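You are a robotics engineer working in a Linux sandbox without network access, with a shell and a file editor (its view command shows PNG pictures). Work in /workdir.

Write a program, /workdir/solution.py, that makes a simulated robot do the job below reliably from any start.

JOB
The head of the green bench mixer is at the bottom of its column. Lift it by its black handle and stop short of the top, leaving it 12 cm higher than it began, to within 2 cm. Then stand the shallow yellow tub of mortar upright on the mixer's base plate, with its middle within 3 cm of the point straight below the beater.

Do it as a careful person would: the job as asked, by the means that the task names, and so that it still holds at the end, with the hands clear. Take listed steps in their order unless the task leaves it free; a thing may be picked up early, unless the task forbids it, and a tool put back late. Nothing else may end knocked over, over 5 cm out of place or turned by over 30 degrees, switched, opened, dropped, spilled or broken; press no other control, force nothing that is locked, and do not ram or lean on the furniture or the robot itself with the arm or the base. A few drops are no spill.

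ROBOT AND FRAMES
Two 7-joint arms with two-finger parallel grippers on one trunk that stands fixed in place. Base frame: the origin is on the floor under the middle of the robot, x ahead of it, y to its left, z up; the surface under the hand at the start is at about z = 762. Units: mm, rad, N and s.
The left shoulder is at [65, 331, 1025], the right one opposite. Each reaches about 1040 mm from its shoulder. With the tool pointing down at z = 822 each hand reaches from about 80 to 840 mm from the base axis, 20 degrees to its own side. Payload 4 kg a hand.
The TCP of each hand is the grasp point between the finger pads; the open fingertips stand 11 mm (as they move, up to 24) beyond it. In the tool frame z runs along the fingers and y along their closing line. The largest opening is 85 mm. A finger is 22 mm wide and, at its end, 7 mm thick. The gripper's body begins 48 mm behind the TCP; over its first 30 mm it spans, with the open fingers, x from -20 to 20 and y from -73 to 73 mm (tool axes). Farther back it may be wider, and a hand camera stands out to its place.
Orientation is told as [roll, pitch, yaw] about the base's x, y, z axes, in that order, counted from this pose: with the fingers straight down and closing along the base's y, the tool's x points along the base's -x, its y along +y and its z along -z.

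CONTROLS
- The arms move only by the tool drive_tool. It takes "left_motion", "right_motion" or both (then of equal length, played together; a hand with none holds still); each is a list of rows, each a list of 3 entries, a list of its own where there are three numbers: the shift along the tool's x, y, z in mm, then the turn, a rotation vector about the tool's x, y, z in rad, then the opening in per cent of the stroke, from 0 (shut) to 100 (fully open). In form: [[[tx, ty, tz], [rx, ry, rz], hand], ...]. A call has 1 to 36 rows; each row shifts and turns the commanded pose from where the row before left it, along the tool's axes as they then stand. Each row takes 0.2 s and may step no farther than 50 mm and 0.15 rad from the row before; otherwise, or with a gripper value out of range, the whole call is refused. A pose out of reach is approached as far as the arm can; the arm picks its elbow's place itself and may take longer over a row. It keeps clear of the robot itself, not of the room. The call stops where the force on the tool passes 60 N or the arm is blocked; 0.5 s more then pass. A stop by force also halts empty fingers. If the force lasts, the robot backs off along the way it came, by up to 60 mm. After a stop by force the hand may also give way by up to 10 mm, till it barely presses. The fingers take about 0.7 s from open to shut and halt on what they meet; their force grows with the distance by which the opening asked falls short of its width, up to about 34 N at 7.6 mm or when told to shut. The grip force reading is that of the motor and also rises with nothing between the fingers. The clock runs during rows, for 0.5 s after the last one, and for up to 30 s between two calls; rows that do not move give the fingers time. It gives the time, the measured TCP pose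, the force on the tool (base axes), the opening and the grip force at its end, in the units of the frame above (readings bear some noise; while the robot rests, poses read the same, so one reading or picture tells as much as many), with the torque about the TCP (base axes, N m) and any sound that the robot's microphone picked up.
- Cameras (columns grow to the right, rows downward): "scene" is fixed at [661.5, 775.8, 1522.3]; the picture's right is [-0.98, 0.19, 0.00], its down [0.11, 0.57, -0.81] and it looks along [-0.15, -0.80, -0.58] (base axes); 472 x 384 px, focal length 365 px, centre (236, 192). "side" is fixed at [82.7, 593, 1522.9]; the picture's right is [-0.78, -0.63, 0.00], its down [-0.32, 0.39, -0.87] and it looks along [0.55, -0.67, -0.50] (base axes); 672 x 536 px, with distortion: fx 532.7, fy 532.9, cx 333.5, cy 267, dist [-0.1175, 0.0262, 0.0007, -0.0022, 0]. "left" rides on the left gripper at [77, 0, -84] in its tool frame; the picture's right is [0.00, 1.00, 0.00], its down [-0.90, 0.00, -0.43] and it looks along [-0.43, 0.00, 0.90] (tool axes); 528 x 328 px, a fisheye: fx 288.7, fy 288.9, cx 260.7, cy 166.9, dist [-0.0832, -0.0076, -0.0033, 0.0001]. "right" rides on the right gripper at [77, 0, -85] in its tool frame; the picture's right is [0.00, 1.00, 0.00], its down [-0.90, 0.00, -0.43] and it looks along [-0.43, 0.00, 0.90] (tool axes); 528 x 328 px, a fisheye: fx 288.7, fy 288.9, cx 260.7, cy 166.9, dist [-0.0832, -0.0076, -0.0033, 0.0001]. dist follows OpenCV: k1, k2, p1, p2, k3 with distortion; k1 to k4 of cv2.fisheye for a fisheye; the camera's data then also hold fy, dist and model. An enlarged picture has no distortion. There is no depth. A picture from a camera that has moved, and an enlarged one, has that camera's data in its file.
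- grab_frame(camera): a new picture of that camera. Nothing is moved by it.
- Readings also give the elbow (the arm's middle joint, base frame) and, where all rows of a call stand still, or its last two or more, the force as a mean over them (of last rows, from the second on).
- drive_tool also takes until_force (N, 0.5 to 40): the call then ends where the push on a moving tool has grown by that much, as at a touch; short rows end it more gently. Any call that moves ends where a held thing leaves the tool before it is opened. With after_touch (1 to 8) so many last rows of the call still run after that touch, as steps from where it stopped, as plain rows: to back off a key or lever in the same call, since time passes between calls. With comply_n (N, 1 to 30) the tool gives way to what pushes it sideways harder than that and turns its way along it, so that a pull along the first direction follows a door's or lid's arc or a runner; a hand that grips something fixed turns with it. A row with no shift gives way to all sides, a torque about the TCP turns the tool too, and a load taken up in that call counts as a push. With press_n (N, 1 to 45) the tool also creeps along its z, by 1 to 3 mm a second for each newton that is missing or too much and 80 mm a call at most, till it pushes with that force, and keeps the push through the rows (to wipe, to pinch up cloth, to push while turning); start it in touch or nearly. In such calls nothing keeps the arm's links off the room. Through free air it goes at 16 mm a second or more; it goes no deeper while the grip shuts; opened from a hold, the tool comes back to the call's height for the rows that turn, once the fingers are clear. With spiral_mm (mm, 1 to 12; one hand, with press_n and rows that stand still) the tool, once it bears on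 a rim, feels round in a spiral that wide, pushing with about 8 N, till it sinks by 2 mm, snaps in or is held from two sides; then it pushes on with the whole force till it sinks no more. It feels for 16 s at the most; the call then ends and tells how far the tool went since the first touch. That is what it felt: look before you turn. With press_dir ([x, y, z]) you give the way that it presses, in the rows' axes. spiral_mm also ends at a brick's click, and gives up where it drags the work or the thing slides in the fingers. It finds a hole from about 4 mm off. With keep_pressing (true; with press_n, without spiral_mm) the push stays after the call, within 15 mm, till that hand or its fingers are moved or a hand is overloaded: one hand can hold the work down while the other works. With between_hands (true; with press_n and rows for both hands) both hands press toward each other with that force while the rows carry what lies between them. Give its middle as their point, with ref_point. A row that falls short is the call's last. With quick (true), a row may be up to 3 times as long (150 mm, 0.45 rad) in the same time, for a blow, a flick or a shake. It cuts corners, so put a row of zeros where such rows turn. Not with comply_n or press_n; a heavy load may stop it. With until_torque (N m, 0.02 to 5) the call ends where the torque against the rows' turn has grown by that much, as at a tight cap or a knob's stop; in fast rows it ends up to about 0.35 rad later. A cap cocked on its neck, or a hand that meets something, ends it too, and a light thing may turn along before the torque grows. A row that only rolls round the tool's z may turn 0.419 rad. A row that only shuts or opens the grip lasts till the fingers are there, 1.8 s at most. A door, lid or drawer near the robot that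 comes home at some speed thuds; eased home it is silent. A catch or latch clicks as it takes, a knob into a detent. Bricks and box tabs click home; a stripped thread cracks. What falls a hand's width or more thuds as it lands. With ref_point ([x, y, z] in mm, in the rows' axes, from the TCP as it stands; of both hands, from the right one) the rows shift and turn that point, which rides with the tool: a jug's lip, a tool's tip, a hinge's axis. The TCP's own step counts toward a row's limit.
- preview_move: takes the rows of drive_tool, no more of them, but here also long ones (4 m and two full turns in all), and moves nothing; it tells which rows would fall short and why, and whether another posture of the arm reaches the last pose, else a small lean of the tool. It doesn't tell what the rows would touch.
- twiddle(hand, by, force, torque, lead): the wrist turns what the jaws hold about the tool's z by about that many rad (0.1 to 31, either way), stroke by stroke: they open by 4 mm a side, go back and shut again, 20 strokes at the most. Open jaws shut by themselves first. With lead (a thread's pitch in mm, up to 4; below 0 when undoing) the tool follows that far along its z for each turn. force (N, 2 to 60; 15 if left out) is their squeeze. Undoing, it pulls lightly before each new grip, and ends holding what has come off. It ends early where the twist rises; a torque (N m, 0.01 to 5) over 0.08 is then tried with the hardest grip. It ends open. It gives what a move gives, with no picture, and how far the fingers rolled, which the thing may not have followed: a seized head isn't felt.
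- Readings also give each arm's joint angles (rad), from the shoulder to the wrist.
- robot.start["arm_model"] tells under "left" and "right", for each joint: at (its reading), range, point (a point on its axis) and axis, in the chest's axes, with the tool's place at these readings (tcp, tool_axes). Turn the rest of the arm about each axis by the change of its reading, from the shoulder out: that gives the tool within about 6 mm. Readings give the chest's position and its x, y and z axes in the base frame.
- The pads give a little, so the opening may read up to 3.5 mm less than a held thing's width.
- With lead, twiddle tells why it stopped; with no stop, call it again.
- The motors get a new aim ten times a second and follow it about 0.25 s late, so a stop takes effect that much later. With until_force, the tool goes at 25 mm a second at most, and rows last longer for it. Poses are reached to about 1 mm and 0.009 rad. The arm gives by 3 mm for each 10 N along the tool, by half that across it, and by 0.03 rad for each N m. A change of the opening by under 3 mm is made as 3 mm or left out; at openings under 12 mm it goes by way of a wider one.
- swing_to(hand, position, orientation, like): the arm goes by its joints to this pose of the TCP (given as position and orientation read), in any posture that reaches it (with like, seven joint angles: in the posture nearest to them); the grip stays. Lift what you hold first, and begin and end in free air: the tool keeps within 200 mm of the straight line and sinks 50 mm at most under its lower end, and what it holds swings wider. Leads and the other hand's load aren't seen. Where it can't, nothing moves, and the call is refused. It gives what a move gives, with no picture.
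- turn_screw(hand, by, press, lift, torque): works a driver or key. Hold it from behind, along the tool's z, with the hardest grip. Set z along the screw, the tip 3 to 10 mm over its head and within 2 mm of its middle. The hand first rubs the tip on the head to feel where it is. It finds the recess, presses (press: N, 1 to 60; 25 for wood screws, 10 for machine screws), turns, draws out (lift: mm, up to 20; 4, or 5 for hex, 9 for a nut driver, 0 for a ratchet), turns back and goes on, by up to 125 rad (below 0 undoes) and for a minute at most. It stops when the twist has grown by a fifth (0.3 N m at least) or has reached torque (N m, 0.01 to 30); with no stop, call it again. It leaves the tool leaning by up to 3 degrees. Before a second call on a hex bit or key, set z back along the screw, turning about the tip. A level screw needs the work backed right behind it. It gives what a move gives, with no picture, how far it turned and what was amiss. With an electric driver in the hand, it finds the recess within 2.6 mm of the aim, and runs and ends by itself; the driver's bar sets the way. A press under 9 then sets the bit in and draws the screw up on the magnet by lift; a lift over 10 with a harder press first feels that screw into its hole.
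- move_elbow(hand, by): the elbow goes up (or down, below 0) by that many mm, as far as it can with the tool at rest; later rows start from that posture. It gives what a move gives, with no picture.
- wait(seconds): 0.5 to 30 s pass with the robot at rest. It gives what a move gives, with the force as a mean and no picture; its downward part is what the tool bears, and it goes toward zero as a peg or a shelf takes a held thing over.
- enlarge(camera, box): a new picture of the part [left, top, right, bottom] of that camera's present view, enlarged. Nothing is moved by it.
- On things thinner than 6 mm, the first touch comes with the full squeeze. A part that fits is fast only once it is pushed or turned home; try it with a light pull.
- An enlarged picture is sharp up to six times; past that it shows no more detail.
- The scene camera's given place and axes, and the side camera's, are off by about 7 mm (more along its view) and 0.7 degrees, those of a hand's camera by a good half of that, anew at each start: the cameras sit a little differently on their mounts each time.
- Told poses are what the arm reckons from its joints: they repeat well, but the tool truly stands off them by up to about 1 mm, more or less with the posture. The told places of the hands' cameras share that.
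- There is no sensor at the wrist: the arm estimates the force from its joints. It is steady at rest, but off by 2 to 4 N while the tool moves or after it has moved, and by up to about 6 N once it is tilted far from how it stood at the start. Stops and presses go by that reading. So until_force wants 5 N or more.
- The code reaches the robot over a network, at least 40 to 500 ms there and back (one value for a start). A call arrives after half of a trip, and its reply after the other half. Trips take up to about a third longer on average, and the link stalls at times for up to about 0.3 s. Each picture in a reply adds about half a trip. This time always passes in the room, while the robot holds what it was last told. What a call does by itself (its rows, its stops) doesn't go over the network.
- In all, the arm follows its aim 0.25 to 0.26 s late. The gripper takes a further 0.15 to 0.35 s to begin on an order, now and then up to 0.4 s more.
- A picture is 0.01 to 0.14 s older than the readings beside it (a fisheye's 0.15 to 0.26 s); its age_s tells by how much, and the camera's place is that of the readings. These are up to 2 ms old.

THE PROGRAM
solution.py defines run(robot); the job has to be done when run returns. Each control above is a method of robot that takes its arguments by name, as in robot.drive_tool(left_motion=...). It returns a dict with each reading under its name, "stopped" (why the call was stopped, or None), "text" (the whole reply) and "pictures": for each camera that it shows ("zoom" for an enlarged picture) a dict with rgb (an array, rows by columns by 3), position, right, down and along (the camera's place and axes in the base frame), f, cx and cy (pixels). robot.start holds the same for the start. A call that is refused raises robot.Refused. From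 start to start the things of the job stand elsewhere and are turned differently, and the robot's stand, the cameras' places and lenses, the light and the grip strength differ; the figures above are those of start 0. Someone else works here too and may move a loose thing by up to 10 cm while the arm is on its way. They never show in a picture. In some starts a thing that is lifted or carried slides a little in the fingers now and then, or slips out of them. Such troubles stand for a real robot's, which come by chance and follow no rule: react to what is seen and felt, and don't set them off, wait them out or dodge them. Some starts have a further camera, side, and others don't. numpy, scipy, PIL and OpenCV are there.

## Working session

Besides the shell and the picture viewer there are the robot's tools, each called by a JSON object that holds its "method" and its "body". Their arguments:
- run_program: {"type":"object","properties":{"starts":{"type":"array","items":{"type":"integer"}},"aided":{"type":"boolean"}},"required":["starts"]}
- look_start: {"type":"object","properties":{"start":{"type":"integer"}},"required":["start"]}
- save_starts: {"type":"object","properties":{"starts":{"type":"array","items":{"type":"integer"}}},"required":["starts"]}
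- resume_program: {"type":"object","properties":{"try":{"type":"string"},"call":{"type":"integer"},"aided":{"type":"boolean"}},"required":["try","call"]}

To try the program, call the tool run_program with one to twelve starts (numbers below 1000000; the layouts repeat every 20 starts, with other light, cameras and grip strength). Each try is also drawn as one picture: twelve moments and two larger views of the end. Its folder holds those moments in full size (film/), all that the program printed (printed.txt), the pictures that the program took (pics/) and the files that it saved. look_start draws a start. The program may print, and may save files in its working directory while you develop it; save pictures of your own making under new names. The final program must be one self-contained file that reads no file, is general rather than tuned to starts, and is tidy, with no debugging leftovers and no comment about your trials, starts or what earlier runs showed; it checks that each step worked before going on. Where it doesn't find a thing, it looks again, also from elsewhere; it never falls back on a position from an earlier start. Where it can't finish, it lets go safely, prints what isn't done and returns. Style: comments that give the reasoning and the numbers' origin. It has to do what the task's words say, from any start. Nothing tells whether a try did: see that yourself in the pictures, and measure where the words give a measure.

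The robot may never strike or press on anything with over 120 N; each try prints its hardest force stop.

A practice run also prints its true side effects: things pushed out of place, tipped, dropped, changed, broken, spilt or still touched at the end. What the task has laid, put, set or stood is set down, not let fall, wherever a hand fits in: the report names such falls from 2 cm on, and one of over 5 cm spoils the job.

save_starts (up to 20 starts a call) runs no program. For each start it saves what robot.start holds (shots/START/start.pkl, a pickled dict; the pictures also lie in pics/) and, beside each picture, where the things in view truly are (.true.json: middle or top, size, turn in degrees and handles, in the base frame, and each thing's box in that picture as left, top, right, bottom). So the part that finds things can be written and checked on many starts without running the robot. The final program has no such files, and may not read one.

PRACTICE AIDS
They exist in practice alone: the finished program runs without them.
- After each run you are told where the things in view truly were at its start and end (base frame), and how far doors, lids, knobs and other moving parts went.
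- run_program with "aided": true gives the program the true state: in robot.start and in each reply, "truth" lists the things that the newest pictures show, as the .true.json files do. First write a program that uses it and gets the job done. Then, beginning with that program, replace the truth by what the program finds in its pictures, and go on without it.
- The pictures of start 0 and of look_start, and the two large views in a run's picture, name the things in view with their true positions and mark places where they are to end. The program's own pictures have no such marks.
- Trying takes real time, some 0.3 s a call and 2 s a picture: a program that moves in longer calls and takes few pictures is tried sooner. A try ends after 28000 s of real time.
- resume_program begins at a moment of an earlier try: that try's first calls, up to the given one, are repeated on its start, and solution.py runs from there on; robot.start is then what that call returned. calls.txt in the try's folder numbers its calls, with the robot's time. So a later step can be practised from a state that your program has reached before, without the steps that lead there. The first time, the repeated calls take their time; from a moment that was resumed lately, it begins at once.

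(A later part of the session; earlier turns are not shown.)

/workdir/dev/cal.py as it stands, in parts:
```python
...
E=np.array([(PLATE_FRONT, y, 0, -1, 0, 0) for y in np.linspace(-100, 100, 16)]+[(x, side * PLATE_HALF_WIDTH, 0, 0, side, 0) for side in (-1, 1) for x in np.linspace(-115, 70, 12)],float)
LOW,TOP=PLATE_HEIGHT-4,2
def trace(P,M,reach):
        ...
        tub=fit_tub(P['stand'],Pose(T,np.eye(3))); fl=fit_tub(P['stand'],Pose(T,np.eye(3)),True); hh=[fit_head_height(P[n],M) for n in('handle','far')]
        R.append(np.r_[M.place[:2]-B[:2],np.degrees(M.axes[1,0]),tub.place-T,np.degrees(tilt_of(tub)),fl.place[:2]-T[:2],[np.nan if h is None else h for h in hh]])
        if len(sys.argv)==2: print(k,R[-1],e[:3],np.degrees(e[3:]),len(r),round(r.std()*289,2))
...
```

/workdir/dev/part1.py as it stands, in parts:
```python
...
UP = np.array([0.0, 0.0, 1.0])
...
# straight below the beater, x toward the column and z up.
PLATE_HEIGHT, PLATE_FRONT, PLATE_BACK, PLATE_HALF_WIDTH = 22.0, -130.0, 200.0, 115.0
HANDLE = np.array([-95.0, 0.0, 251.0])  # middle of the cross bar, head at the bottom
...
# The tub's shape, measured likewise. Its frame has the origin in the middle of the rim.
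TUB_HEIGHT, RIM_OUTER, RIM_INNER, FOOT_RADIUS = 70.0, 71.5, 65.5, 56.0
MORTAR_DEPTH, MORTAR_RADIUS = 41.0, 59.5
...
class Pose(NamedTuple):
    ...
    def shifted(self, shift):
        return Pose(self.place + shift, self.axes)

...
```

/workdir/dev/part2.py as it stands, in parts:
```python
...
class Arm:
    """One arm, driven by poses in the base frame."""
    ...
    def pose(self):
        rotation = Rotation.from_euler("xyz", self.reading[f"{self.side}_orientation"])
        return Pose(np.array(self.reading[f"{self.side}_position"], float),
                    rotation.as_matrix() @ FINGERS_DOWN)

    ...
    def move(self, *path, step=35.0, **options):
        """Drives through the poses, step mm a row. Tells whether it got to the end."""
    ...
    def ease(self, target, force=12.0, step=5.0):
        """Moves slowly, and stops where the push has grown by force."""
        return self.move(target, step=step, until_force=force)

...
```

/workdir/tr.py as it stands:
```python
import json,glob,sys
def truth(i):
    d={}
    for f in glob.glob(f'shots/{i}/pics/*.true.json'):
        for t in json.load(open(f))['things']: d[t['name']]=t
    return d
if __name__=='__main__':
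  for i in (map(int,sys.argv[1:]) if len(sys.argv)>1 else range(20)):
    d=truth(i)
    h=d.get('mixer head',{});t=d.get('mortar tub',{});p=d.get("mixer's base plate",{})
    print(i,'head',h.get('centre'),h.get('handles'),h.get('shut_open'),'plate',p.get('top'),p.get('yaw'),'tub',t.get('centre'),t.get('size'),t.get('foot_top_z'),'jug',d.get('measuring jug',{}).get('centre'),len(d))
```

View /workdir/tmp/g.png

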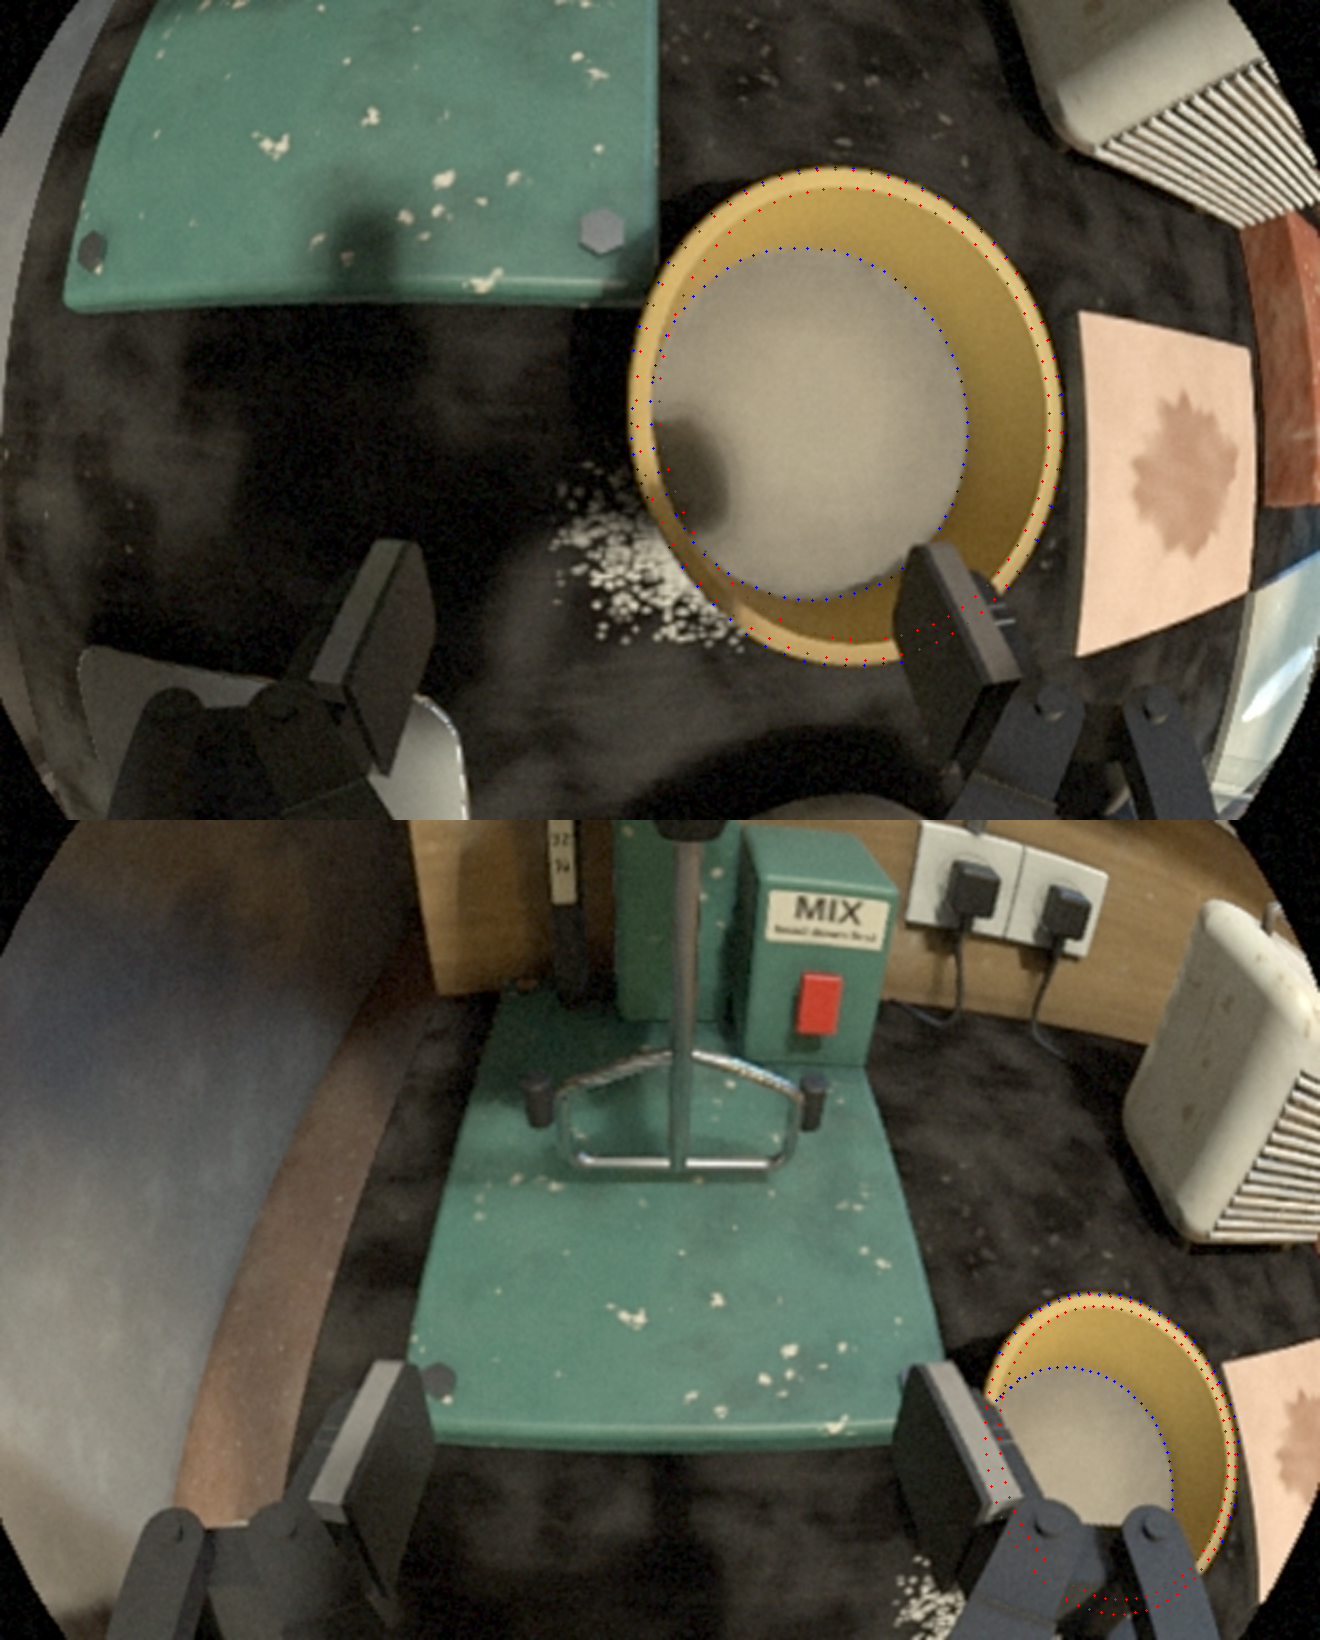

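```bash
cd /workdir && sed -i 's/22.0, -130.0, 200.0, 115.0/22.0, -130.0, 200.0, 120.0/; s/70.0, 71.5, 65.5, 56.0/70.0, 73.0, 67.5, 57.5/' dev/part1.py && sed -i 's/LOW,TOP=PLATE_HEIGHT-4,2/LOW,TOP=PLATE_HEIGHT-5,5/' dev/cal.py && sed -i 's/tub.place-T,np.degrees(tilt_of(tub)),fl.place\[:2\]-T\[:2\]/tub.place-T,np.degrees(tilt_of(tub)),fl.place[:2]-T[:2] if fl else [np.nan]*2/' dev/cal.py && python3 dev/cal.py none v0,down,handle,right,far,near v0,handle v0,far v0,near v0,handle,tub down,near v0,down,near v0,handle,near v0,down,handle down,handle,near v0,down,right,near v0,down,handle,near
```

```text
none 
 mean [-5.3 -2.9  0.3  1.   1.7 -0.   0.5  0.9  2.5  5.5 10.6] 
 std  [ 4.9  4.1  0.5  2.1  2.7  5.7  0.2  3.5  3.3  3.1 11.3] 
 max  [12.8  8.2  1.   4.9  5.7 11.3  1.   7.   6.7 10.  28. ] 0
v0,down,handle,right,far,near 
 mean [-0.  -0.5  0.  -0.3  0.6 -0.1  0.3 -0.4  0.8  1.2 -0.1] 
 std  [1.  0.5 0.1 0.5 0.5 0.8 0.1 0.5 0.5 0.8 1.8] 
 max  [2.4 1.3 0.2 1.2 1.7 1.9 0.5 1.2 1.6 2.  4. ] 0
v0,handle 
 mean [-0.7 -0.8  0.  -0.7  0.4  0.7  0.4 -0.4  0.3  1.2  0.7] 
 std  [1.3 1.  0.3 1.  1.5 1.6 0.1 1.2 1.5 1.2 2.5] 
 max  [3.6 2.8 0.5 2.8 3.3 4.8 0.6 2.6 3.4 4.  6. ] 0
v0,far 
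 mean [ 0.2 -1.1  0.1 -0.7  0.2 -0.1  0.4 -0.8  0.5  0.7 -1.5] 
 std  [1.1 0.5 0.2 1.2 1.5 1.6 0.1 1.3 1.3 1.6 2.4] 
 max  [2.  1.8 0.4 2.8 3.  3.3 0.6 3.4 2.6 4.  5. ] 0
v0,near 
 mean [-0.1 -0.9  0.1 -0.2 -0.1 -0.4  0.4 -0.4  0.3  0.4 -0.2] 
 std  [1.2 0.7 0.2 0.9 1.3 1.1 0.1 0.9 1.2 1.7 2. ] 
 max  [2.2 2.4 0.3 1.8 2.4 2.3 0.6 1.9 2.3 4.  5. ] 0
v0,handle,tub 
 mean [-0.8  0.3  0.  -2.3 -1.1 -0.5  0.4 -2.3 -0.7  0.2 -2.2] 
 std  [1.1 0.5 0.1 1.1 1.  0.7 0.1 0.9 0.9 0.8 1.5] 
 max  [2.8 1.1 0.2 4.4 2.6 1.7 0.6 4.1 2.4 1.  5. ] 0
down,near 
 mean [-0.2 -0.4  0.1 -0.5  0.2 -0.3  0.4 -0.5  0.7  1.1 -0.1] 
 std  [1.  0.5 0.2 0.5 0.8 1.1 0.1 0.6 0.8 0.6 2. ] 
 max  [2.8 1.3 0.3 1.5 1.9 2.5 0.6 1.9 1.9 2.  5. ] 0
v0,down,near 
 mean [-0.2 -0.4  0.1 -0.5  0.7 -0.2  0.3 -0.5  1.   1.6  0.2] 
 std  [1.  0.5 0.2 0.6 0.6 1.1 0.1 0.5 0.6 0.9 2.1] 
 max  [2.8 1.3 0.3 1.6 1.9 2.6 0.5 1.7 1.8 3.  5. ] 0
v0,handle,near 
 mean [-0.2 -0.6  0.  -0.5  0.5 -0.1  0.3 -0.6  0.7  1.2  0.2] 
 std  [1.6 0.5 0.1 1.2 0.9 1.1 0.1 0.9 1.1 0.9 1.8] 
 max  [3.8 1.7 0.3 2.9 2.1 2.3 0.5 2.3 2.4 3.  4. ] 0
v0,down,handle 
 mean [-0.2 -0.4  0.1 -0.8  0.9 -0.   0.3 -0.7  1.1  1.9 -0.2] 
 std  [1.  0.6 0.3 0.7 1.  1.1 0.1 0.7 0.7 0.8 1.9] 
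 max  [2.9 1.4 0.4 2.2 2.8 2.7 0.5 2.2 2.2 3.  4. ] 0
down,handle,near 
 mean [-0.3 -0.3 -0.  -0.8  0.4 -0.1  0.4 -0.7  0.7  1.3  0.1] 
 std  [1.  0.5 0.2 0.5 0.8 1.  0.1 0.6 0.8 1.  1.7] 
 max  [2.8 1.2 0.5 1.7 1.9 2.4 0.6 2.  1.9 3.  4. ] 0
v0,down,right,near 
 mean [-0.1 -0.4  0.1 -0.2  0.7 -0.2  0.2 -0.3  1.   1.4 -0.2] 
 std  [1.  0.5 0.2 0.6 0.5 1.  0.1 0.5 0.5 0.6 2. ] 
 max  [2.6 1.3 0.4 1.3 1.9 2.5 0.4 1.3 1.8 2.  5. ] 0
v0,down,handle,near 
 mean [-0.3 -0.4 -0.  -0.7  0.8 -0.1  0.2 -0.7  1.   1.5  0.1] 
 std  [1.  0.5 0.2 0.6 0.5 0.8 0.1 0.6 0.5 0.9 1.7] 
 max  [2.8 1.2 0.5 1.8 2.  1.8 0.4 1.8 1.9 3.  4. ] 0
```

```bash
cd /workdir && python3 dev/cal.py v0,right,near v0,right; head -24 runs/007_start5/log.txt | cut -c1-250; head -20 runs/007_start2/log.txt | cut -c1-250 | grep drive
```

```text
v0,right,near 
 mean [ 0.4 -0.8  0.1  0.4  0.1 -0.5  0.3  0.1  0.6  0.1 -0.2] 
 std  [1.4 0.7 0.2 1.1 1.  1.2 0.1 1.  1.1 1.3 2. ] 
 max  [2.5 2.1 0.4 2.4 1.6 2.4 0.5 2.2 2.1 3.  5. ] 0
v0,right 
 mean [ 0.  -0.4  0.1 -0.7 -0.2  0.1  0.4 -0.6 -0.  -0.1 -1.1] 
 std  [1.3 0.6 0.2 1.  1.5 1.3 0.1 1.1 1.4 1.6 2.5] 
 max  [2.4 1.4 0.4 2.7 2.6 3.2 0.5 2.7 2.6 3.  4. ] 0
1 drive clear_right_arm t=3.4 p=[295.3,232.9,1265.0] F=[1.7,0.1,0.0] gap=85.2 q=[1.4,-0.2,0.8,1.2,0.1,2.0,2.6] 
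2 swing swing<find_mixer t=12.2 p=[400.2,231.7,1256.0] F=[0.3,-2.1,0.2] gap=85.2 q=[-1.1,0.4,-2.2,1.4,0.7,1.7,2.3] 
4 grab_ look<find_mixer HEAD 0.0 TRUE [714.0, 25.0, 797.0] tilt 0
     fit_mixer [832.5 206.5 784. ] tilt 0.0 yaw 0.0
6 drive travel<measure_head<raise_head t=17.8 p=[672.4,206.5,1090.0] F=[-1.8,-2.5,0.6] gap=48.4 q=[-0.0,0.3,-0.5,1.7,1.0,0.5,0.4] 
8 grab_ look<measure_head<raise_head HEAD 0.0 TRUE [714.0, 25.0, 797.0] tilt 0
     fit_mixer [835. 206. 784.] tilt 0.0 yaw 0.5
     fit_head_height 5.0
10 drive travel<raise_head t=21.1 p=[707.5,205.0,1061.5] F=[-1.6,-1.4,-0.4] gap=48.4 q=[0.0,0.4,-0.4,1.7,1.2,0.4,0.3] 
11 drive ease<raise_head t=23.8 p=[740.0,205.3,1034.4] F=[-1.4,-1.6,-0.6] gap=48.4 q=[0.0,0.5,-0.3,1.6,1.2,0.4,0.3] 
12 drive set_jaws<raise_head t=25.6 p=[742.0,205.5,1038.3] F=[4.8,-1.6,2.3] gap=15.6 q=[0.0,0.5,-0.3,1.6,1.2,0.4,0.3] 
13 drive ease<raise_head t=31.2 p=[741.7,205.5,1144.6] F=[3.8,-2.8,-9.9] gap=15.6 q=[-0.1,0.4,-0.6,1.4,0.9,0.7,0.7] 
14 drive set_jaws<let_go<raise_head t=33.4 p=[741.7,205.5,1144.7] F=[-2.0,-1.4,-0.1] gap=48.0 q=[-0.1,0.4,-0.6,1.4,0.9,0.7,0.7] 
15 drive ease<let_go<raise_head t=37.8 p=[674.8,204.8,1209.1] F=[-1.8,-2.0,-1.2] gap=48.0 q=[-0.2,0.3,-0.7,1.4,0.7,0.8,0.8] 
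17 drive travel<measure_head<raise_head t=39.1 p=[675.0,204.4,1195.4] F=[-1.6,-2.1,-0.2] gap=48.0 q=[-0.2,0.3,-0.6,1.5,0.7,0.7,0.8] 
19 grab_ look<measure_head<raise_head HEAD 106.0 TRUE [714.0, 25.0, 797.0] tilt 0
     fit_head_height 114.0
21 drive travel<raise_head t=42.3 p=[708.2,204.9,1169.8] F=[-2.1,-1.7,-0.3] gap=48.0 q=[-0.1,0.4,-0.6,1.4,0.8,0.7,0.7] 
22 drive ease<raise_head t=44.9 p=[739.8,204.9,1142.9] F=[-1.2,-2.1,0.4] gap=48.0 q=[-0.1,0.4,-0.6,1.4,0.9,0.6,0.7] 
23 drive set_jaws<raise_head t=46.7 p=[741.2,205.2,1145.4] F=[3.0,-2.0,2.0] gap=15.6 q=[-0.1,0.4,-0.6,1.4,0.9,0.6,0.7] 
24 drive ease<raise_head t=48.1 p=[741.2,205.3,1149.3] F=[-0.4,-2.7,-10.0] gap=15.6 q=[-0.1,0.4,-0.6,1.4,0.8,0.7,0.7] 
25 drive set_jaws<let_go<raise_head t=50.7 p=[741.1,205.3,1150.7] F=[-0.8,-2.2,0.5] gap=48.0 q=[-0.1,0.4,-0.6,1.4,0.8,0.7,0.7] 
26 drive ease<let_go<raise_head t=55.1 p=[675.1,205.0,1208.8] F=[-0.5,-2.5,0.1] gap=48.0 q=[-0.2,0.3,-0.6,1.4,0.7,0.8,0.8] 
28 drive travel<measure_head<raise_head t=56.5 p=[675.4,204.1,1201.9] F=[-0.3,-1.5,0.1] gap=48.0 q=[-0.1,0.3,-0.6,1.5,0.7,0.7,0.8] 
1 drive clear_right_arm t=3.2 p=[294.8,234.5,1265.3] F=[-0.2,-0.3,0.5] gap=85.1 q=[1.5,-0.2,0.9,1.2,0.2,2.0,2.5] 
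6 drive travel<measure_head<raise_head t=17.1 p=[682.5,213.8,1090.2] F=[0.1,0.5,1.3] gap=48.3 q=[0.1,0.3,-0.2,1.7,0.9,0.4,0.6] 
10 drive travel<raise_head t=19.7 p=[713.6,228.5,1062.3] F=[-1.4,0.1,1.3] gap=48.3 q=[0.1,0.4,-0.2,1.7,0.9,0.3,0.5] 
11 drive ease<raise_head t=22.1 p=[746.8,228.2,1035.5] F=[-0.5,1.1,1.3] gap=48.3 q=[0.1,0.5,-0.1,1.6,1.0,0.3,0.5] 
12 drive set_jaws<raise_head t=23.9 p=[746.3,228.4,1035.2] F=[-1.0,0.8,1.9] gap=15.6 q=[0.1,0.5,-0.1,1.6,1.0,0.3,0.5] 
13 drive ease<raise_head t=29.4 p=[746.1,228.2,1153.9] F=[0.3,0.2,-9.9] gap=15.6 q=[-0.1,0.4,-0.4,1.4,0.7,0.6,0.9] 
14 drive set_jaws<let_go<raise_head t=30.8 p=[745.6,227.9,1154.7] F=[0.1,1.9,0.8] gap=48.1 q=[-0.1,0.4,-0.4,1.4,0.7,0.6,0.9] 
15 drive ease<let_go<raise_head t=34.9 p=[680.8,228.2,1209.1] F=[1.4,0.7,-0.1] gap=48.1 q=[-0.1,0.2,-0.5,1.4,0.6,0.7,1.0] 
17 drive travel<measure_head<raise_head t=35.9 p=[680.8,228.4,1208.0] F=[1.1,0.8,-0.1] gap=48.1 q=[-0.1,0.2,-0.5,1.5,0.6,0.7,1.0] 
21 drive travel<find_tub t=40.7 p=[635.8,25.1,1050.6] F=[-0.4,1.5,0.9] gap=34.0 q=[1.3,0.6,0.9,1.7,0.6,0.3,-1.3] 
```

```bash
cd /workdir && head -16 runs/007_start5/calls.txt | cut -c1-200; cat > tmp/x.py <<'E'

def run(robot):
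    arm=Arm(robot,'left'); arm.opening=0; print(arm.pose.place)
    for d in (0.2,1,2):
        arm.move(arm.aim.shifted(-d*UP),arm.aim,until_force=30); print(d,arm.pose.place,arm.reading['left_force'],arm.reading['clock'])
E
cat dev/part1.py dev/part2.py tmp/x.py > solution.py
```

```text
1 3.4 s drive_tool
2 12.2 s swing_to
3 13.4 s wait
4 13.7 s grab_frame
5 14.5 s preview_move
6 17.8 s drive_tool
7 19.1 s wait
8 19.4 s grab_frame
9 19.9 s preview_move
10 21.1 s drive_tool
11 23.8 s drive_tool
12 25.6 s drive_tool
13 31.2 s drive_tool
14 33.4 s drive_tool
15 37.8 s drive_tool
16 38.1 s preview_move
```

{"method": "resume_program", "body": {"try": "007_start5", "call": 13}}

```text
start 5: the program ran to its end; ended at 35 s after 3 calls; force stops 0; side effects: mixer head is still touched; picture: runs/009_start5/film.png
truly, at the start (base frame, mm): mixer head middle [895.0, 220.0, 1061.0], slid to 0.0 (shut 0.0, open 170.0); mortar tub middle [714.0, 25.0, 797.0], turned 107.0 degrees; mixer's base plate top [840.0, 220.0, 784.0], turned -90.0 degrees; measuring jug middle [430.0, -180.0, 834.0], turned -70.0 degrees
truly, at the end (base frame, mm): mixer head middle [895.0, 220.0, 1168.0], slid to 106.5 (shut 0.0, open 170.0); mortar tub middle [714.0, 25.0, 797.0], turned 107.0 degrees; mixer's base plate top [840.0, 220.0, 784.0], turned -90.0 degrees; beater middle [840.0, 220.0, 1028.0], turned to 0.0 degrees (shut 0.0, open 360.0); mixer switch middle [933.0, 141.0, 837.0], turned to -8.0 degrees (shut -8.0, open 8.0); setting timer middle [993.0, -110.0, 1157.0], turned -90.0 degrees; dial middle [993.0, -110.0, 1188.0], turned to 0.0 degrees (shut 0.0, open 355.0); bench mixer plug middle [1053.0, 10.0, 882.0], turned -90.0 degrees
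truly, parts that move: mixer head slides from 0 (shut) to 170 (open) mm: 0 at the start, 0 to 106.5 on the way, 106.5 at the end; beater turns from 0 (shut) to 360 (open) degrees: 0 at the start, 0 to 0 on the way, 0 at the end; mixer switch turns from -8 (shut) to 8 (open) degrees: -8 at the start, -8 to -8 on the way, -8 at the end; bench scale tare button slides from 0 (shut) to 2 (open) mm: -0 at the start, -0 to -0 on the way, -0 at the end; dial turns from 0 (shut) to 355 (open) degrees: 0 at the start, 0 to 0 on the way, 0 at the end
[ 741.9  205.6 1144.8]
0.2 [ 741.9  205.6 1145.1] [3.8, -2.8, -10.1] 32.4
1 [ 741.9  205.6 1145.3] [3.7, -2.6, -9.0] 33.5
2 [ 741.8  205.6 1145.3] [3.3, -2.7, -9.2] 34.7
```

```bash
cd /workdir && cat > tmp/x.py <<'E'

def run(robot):
    arm=Arm(robot,'left'); arm.opening=0; print(arm.pose.place)
    def sh(n): print(n,(arm.aim.place[2]).round(1),arm.pose.place,arm.reading['left_force'],arm.reading['clock'],arm.reading['left_joint angles'],[l for l in arm.reading['text'].split('\n') if not l.startswith(('left','right','chest','clock'))])
    a=arm.aim
    arm.ease(a.shifted(120*UP),force=30); sh('ease')
    arm.ease(a.shifted(125*UP),force=30); sh('+5')
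    arm.move(a.shifted(130*UP)); sh('+5 plain')
    arm.ease(a.shifted(10*UP),force=30); sh('down')
    arm.move(a.shifted(120*UP),step=5); sh('plain up')
    arm.ease(a.shifted(10*UP),force=30); sh('down')
    for h in (40,70,100,120): arm.ease(a.shifted(h*UP),force=30); sh(h)
E
cat dev/part1.py dev/part2.py tmp/x.py > solution.py
```

```text
(no output)
```

{"method": "resume_program", "body": {"try": "007_start5", "call": 12}}

```text
start 5: the program ran to its end; ended at 58 s after 10 calls; force stops 0; side effects: mixer head is still touched; picture: runs/010_start5/film.png
truly, at the start (base frame, mm): mixer head middle [895.0, 220.0, 1061.0], slid to 0.0 (shut 0.0, open 170.0); mortar tub middle [714.0, 25.0, 797.0], turned 107.0 degrees; mixer's base plate top [840.0, 220.0, 784.0], turned -90.0 degrees; measuring jug middle [430.0, -180.0, 834.0], turned -70.0 degrees
truly, at the end (base frame, mm): mixer head middle [895.0, 220.0, 1178.0], slid to 116.6 (shut 0.0, open 170.0); mortar tub middle [714.0, 25.0, 797.0], turned 107.0 degrees; mixer's base plate top [840.0, 220.0, 784.0], turned -90.0 degrees; beater middle [840.0, 220.0, 1038.0], turned to 0.0 degrees (shut 0.0, open 360.0); mixer switch middle [933.0, 141.0, 837.0], turned to -8.0 degrees (shut -8.0, open 8.0); setting timer middle [993.0, -110.0, 1157.0], turned -90.0 degrees; dial middle [993.0, -110.0, 1188.0], turned to 0.0 degrees (shut 0.0, open 355.0)
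truly, parts that move: mixer head slides from 0 (shut) to 170 (open) mm: 0 at the start, 0 to 126.2 on the way, 116.6 at the end; beater turns from 0 (shut) to 360 (open) degrees: 0 at the start, 0 to 0 on the way, 0 at the end; mixer switch turns from -8 (shut) to 8 (open) degrees: -8 at the start, -8 to -8 on the way, -8 at the end; bench scale tare button slides from 0 (shut) to 2 (open) mm: -0 at the start, -0 to -0 on the way, -0 at the end; dial turns from 0 (shut) to 355 (open) degrees: 0 at the start, 0 to 0 on the way, 0 at the end
[ 742.   205.5 1038.5]
ease 1158.5 [ 742.1  205.7 1151.8] [0.0, -1.4, -10.3] 31.2 [-0.105, 0.445, -0.597, 1.37, 0.846, 0.696, 0.747] []
+5 1163.5 [ 741.9  205.6 1160.2] [-0.3, -0.5, -9.8] 32.1 [-0.106, 0.44, -0.602, 1.356, 0.84, 0.71, 0.757] []
+5 plain 1168.5 [ 741.9  205.6 1164.7] [-1.0, 1.1, -9.8] 33.1 [-0.106, 0.438, -0.606, 1.346, 0.833, 0.719, 0.768] []
down 1048.5 [ 741.8  205.6 1063.8] [0.4, 1.5, 8.7] 38.7 [0.03, 0.475, -0.368, 1.613, 1.183, 0.422, 0.318] []
plain up 1158.5 [ 741.7  205.4 1155.7] [-0.1, -1.1, -10.9] 44.7 [-0.103, 0.438, -0.593, 1.375, 0.85, 0.688, 0.742] []
down 1048.5 [ 741.9  205.4 1064.5] [-1.4, -0.2, 8.7] 49.9 [0.026, 0.475, -0.374, 1.611, 1.185, 0.426, 0.318] []
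40 1078.5 [ 742.   205.6 1076. ] [2.4, -2.8, -9.6] 51.9 [-0.026, 0.476, -0.454, 1.559, 1.063, 0.494, 0.466] []
70 1108.5 [ 741.7  205.4 1105.6] [2.1, -0.8, -9.0] 53.9 [-0.066, 0.461, -0.52, 1.492, 0.967, 0.567, 0.586] []
100 1138.5 [ 741.7  205.5 1135.5] [3.5, -2.1, -11.2] 55.9 [-0.093, 0.447, -0.571, 1.424, 0.892, 0.641, 0.684] []
120 1158.5 [ 741.4  205.6 1155.4] [-1.9, -1.3, -10.2] 57.4 [-0.105, 0.44, -0.597, 1.374, 0.85, 0.691, 0.742] []
```

```bash
cd /workdir && cat > tmp/x.py <<'E'

def run(robot):
    arm=Arm(robot,'left'); arm.opening=0; print(arm.pose.place)
    def sh(n): print(n,(arm.aim.place[2]).round(1),arm.pose.place[2],arm.reading['left_force'][2],arm.reading['clock'],arm.reading['stopped'])
    a=arm.aim
    for st in (4,3,10,30,5):
        arm.ease(a.shifted(120*UP),force=30,step=st); sh(st)
        arm.ease(a.shifted(10*UP),force=30,step=st); sh(st)
    print(arm.reading['text'])
E
cat dev/part1.py dev/part2.py tmp/x.py > solution.py
```

```text
(no output)
```

{"method": "resume_program", "body": {"try": "007_start5", "call": 12}}

```text
start 5: the program ran to its end; ended at 88 s after 12 calls; force stops 0; side effects: mixer head is still touched; picture: runs/011_start5/film.png
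truly, at the start (base frame, mm): mixer head middle [895.0, 220.0, 1061.0], slid to 0.0 (shut 0.0, open 170.0); mortar tub middle [714.0, 25.0, 797.0], turned 107.0 degrees; mixer's base plate top [840.0, 220.0, 784.0], turned -90.0 degrees; measuring jug middle [430.0, -180.0, 834.0], turned -70.0 degrees
truly, at the end (base frame, mm): mixer head middle [895.0, 220.0, 1085.0], slid to 23.8 (shut 0.0, open 170.0); mortar tub middle [714.0, 25.0, 797.0], turned 107.0 degrees; mixer's base plate top [840.0, 220.0, 784.0], turned -90.0 degrees; beater middle [840.0, 220.0, 945.0], turned to 0.0 degrees (shut 0.0, open 360.0); mixer switch middle [933.0, 141.0, 837.0], turned to -8.0 degrees (shut -8.0, open 8.0); bench scale middle [470.0, 250.0, 771.0], turned -90.0 degrees; bench mixer plug middle [1053.0, 10.0, 882.0], turned -90.0 degrees; setting timer middle [993.0, -110.0, 1157.0], turned -90.0 degrees; dial middle [993.0, -110.0, 1188.0], turned to 0.0 degrees (shut 0.0, open 355.0); mixing pail middle [450.0, 30.0, 822.0], turned -90.0 degrees; bench mixer cord middle [1038.0, 49.0, 784.0]
truly, parts that move: mixer head slides from 0 (shut) to 170 (open) mm: 0 at the start, 0 to 116.7 on the way, 23.8 at the end; beater turns from 0 (shut) to 360 (open) degrees: 0 at the start, 0 to 0 on the way, 0 at the end; mixer switch turns from -8 (shut) to 8 (open) degrees: -8 at the start, -8 to -8 on the way, -8 at the end; dial turns from 0 (shut) to 355 (open) degrees: 0 at the start, 0 to 0 on the way, 0 at the end; bench scale tare button slides from 0 (shut) to 2 (open) mm: -0 at the start, -0 to -0 on the way, -0 at the end
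[ 742.   205.5 1038.5]
4 1158.5 1152.5 -11.1 32.4 None
4 1048.5 1063.3 8.2 38.8 None
3 1158.5 1154.9 -10.2 47.8 None
3 1048.5 1060.6 9.0 56.7 None
10 1158.5 1154.4 -9.9 62.0 None
10 1048.5 1060.9 8.9 67.2 None
30 1158.5 1153.8 -9.8 72.4 None
30 1048.5 1063.8 8.6 77.7 None
5 1158.5 1154.9 -10.5 83.0 None
5 1048.5 1062.0 8.8 88.2 None
clock: 88.2
left_position: [741.9, 205.3, 1062.0]
left_orientation: [-0.901, 0.0, 1.583]
left_force: [-4.7, -0.2, 8.8]
left_ft_torque: [-0.17, -0.22, 0.06]
left_finger_gap: 15.6
left_grasp_force: 39.3
left_joint angles: [0.047, 0.476, -0.346, 1.611, 1.176, 0.421, 0.319]
left_elbow: [250.9, 326.8, 1400.0]
right_position: [367.4, -330.9, 1264.3]
right_orientation: [0.002, 0.0, 0.0]
right_force: [1.1, 0.4, 0.7]
right_ft_torque: [-0.28, 0.14, -0.1]
right_finger_gap: 85.2
right_grasp_force: 0.0
right_joint angles: [-0.742, 0.103, -0.862, 1.08, 0.084, 1.993, 3.058]
right_elbow: [83.0, -360.9, 1443.7]
left joints allow a turn about the tool's z of: [2.793, -5.411]
chest position: [-0.5, -0.1, 1024.9]
chest axes: [[1.0, 0.0, 0.0003], [0.0, 1.0, 0.0], [-0.0003, 0.0, 1.0]]
```

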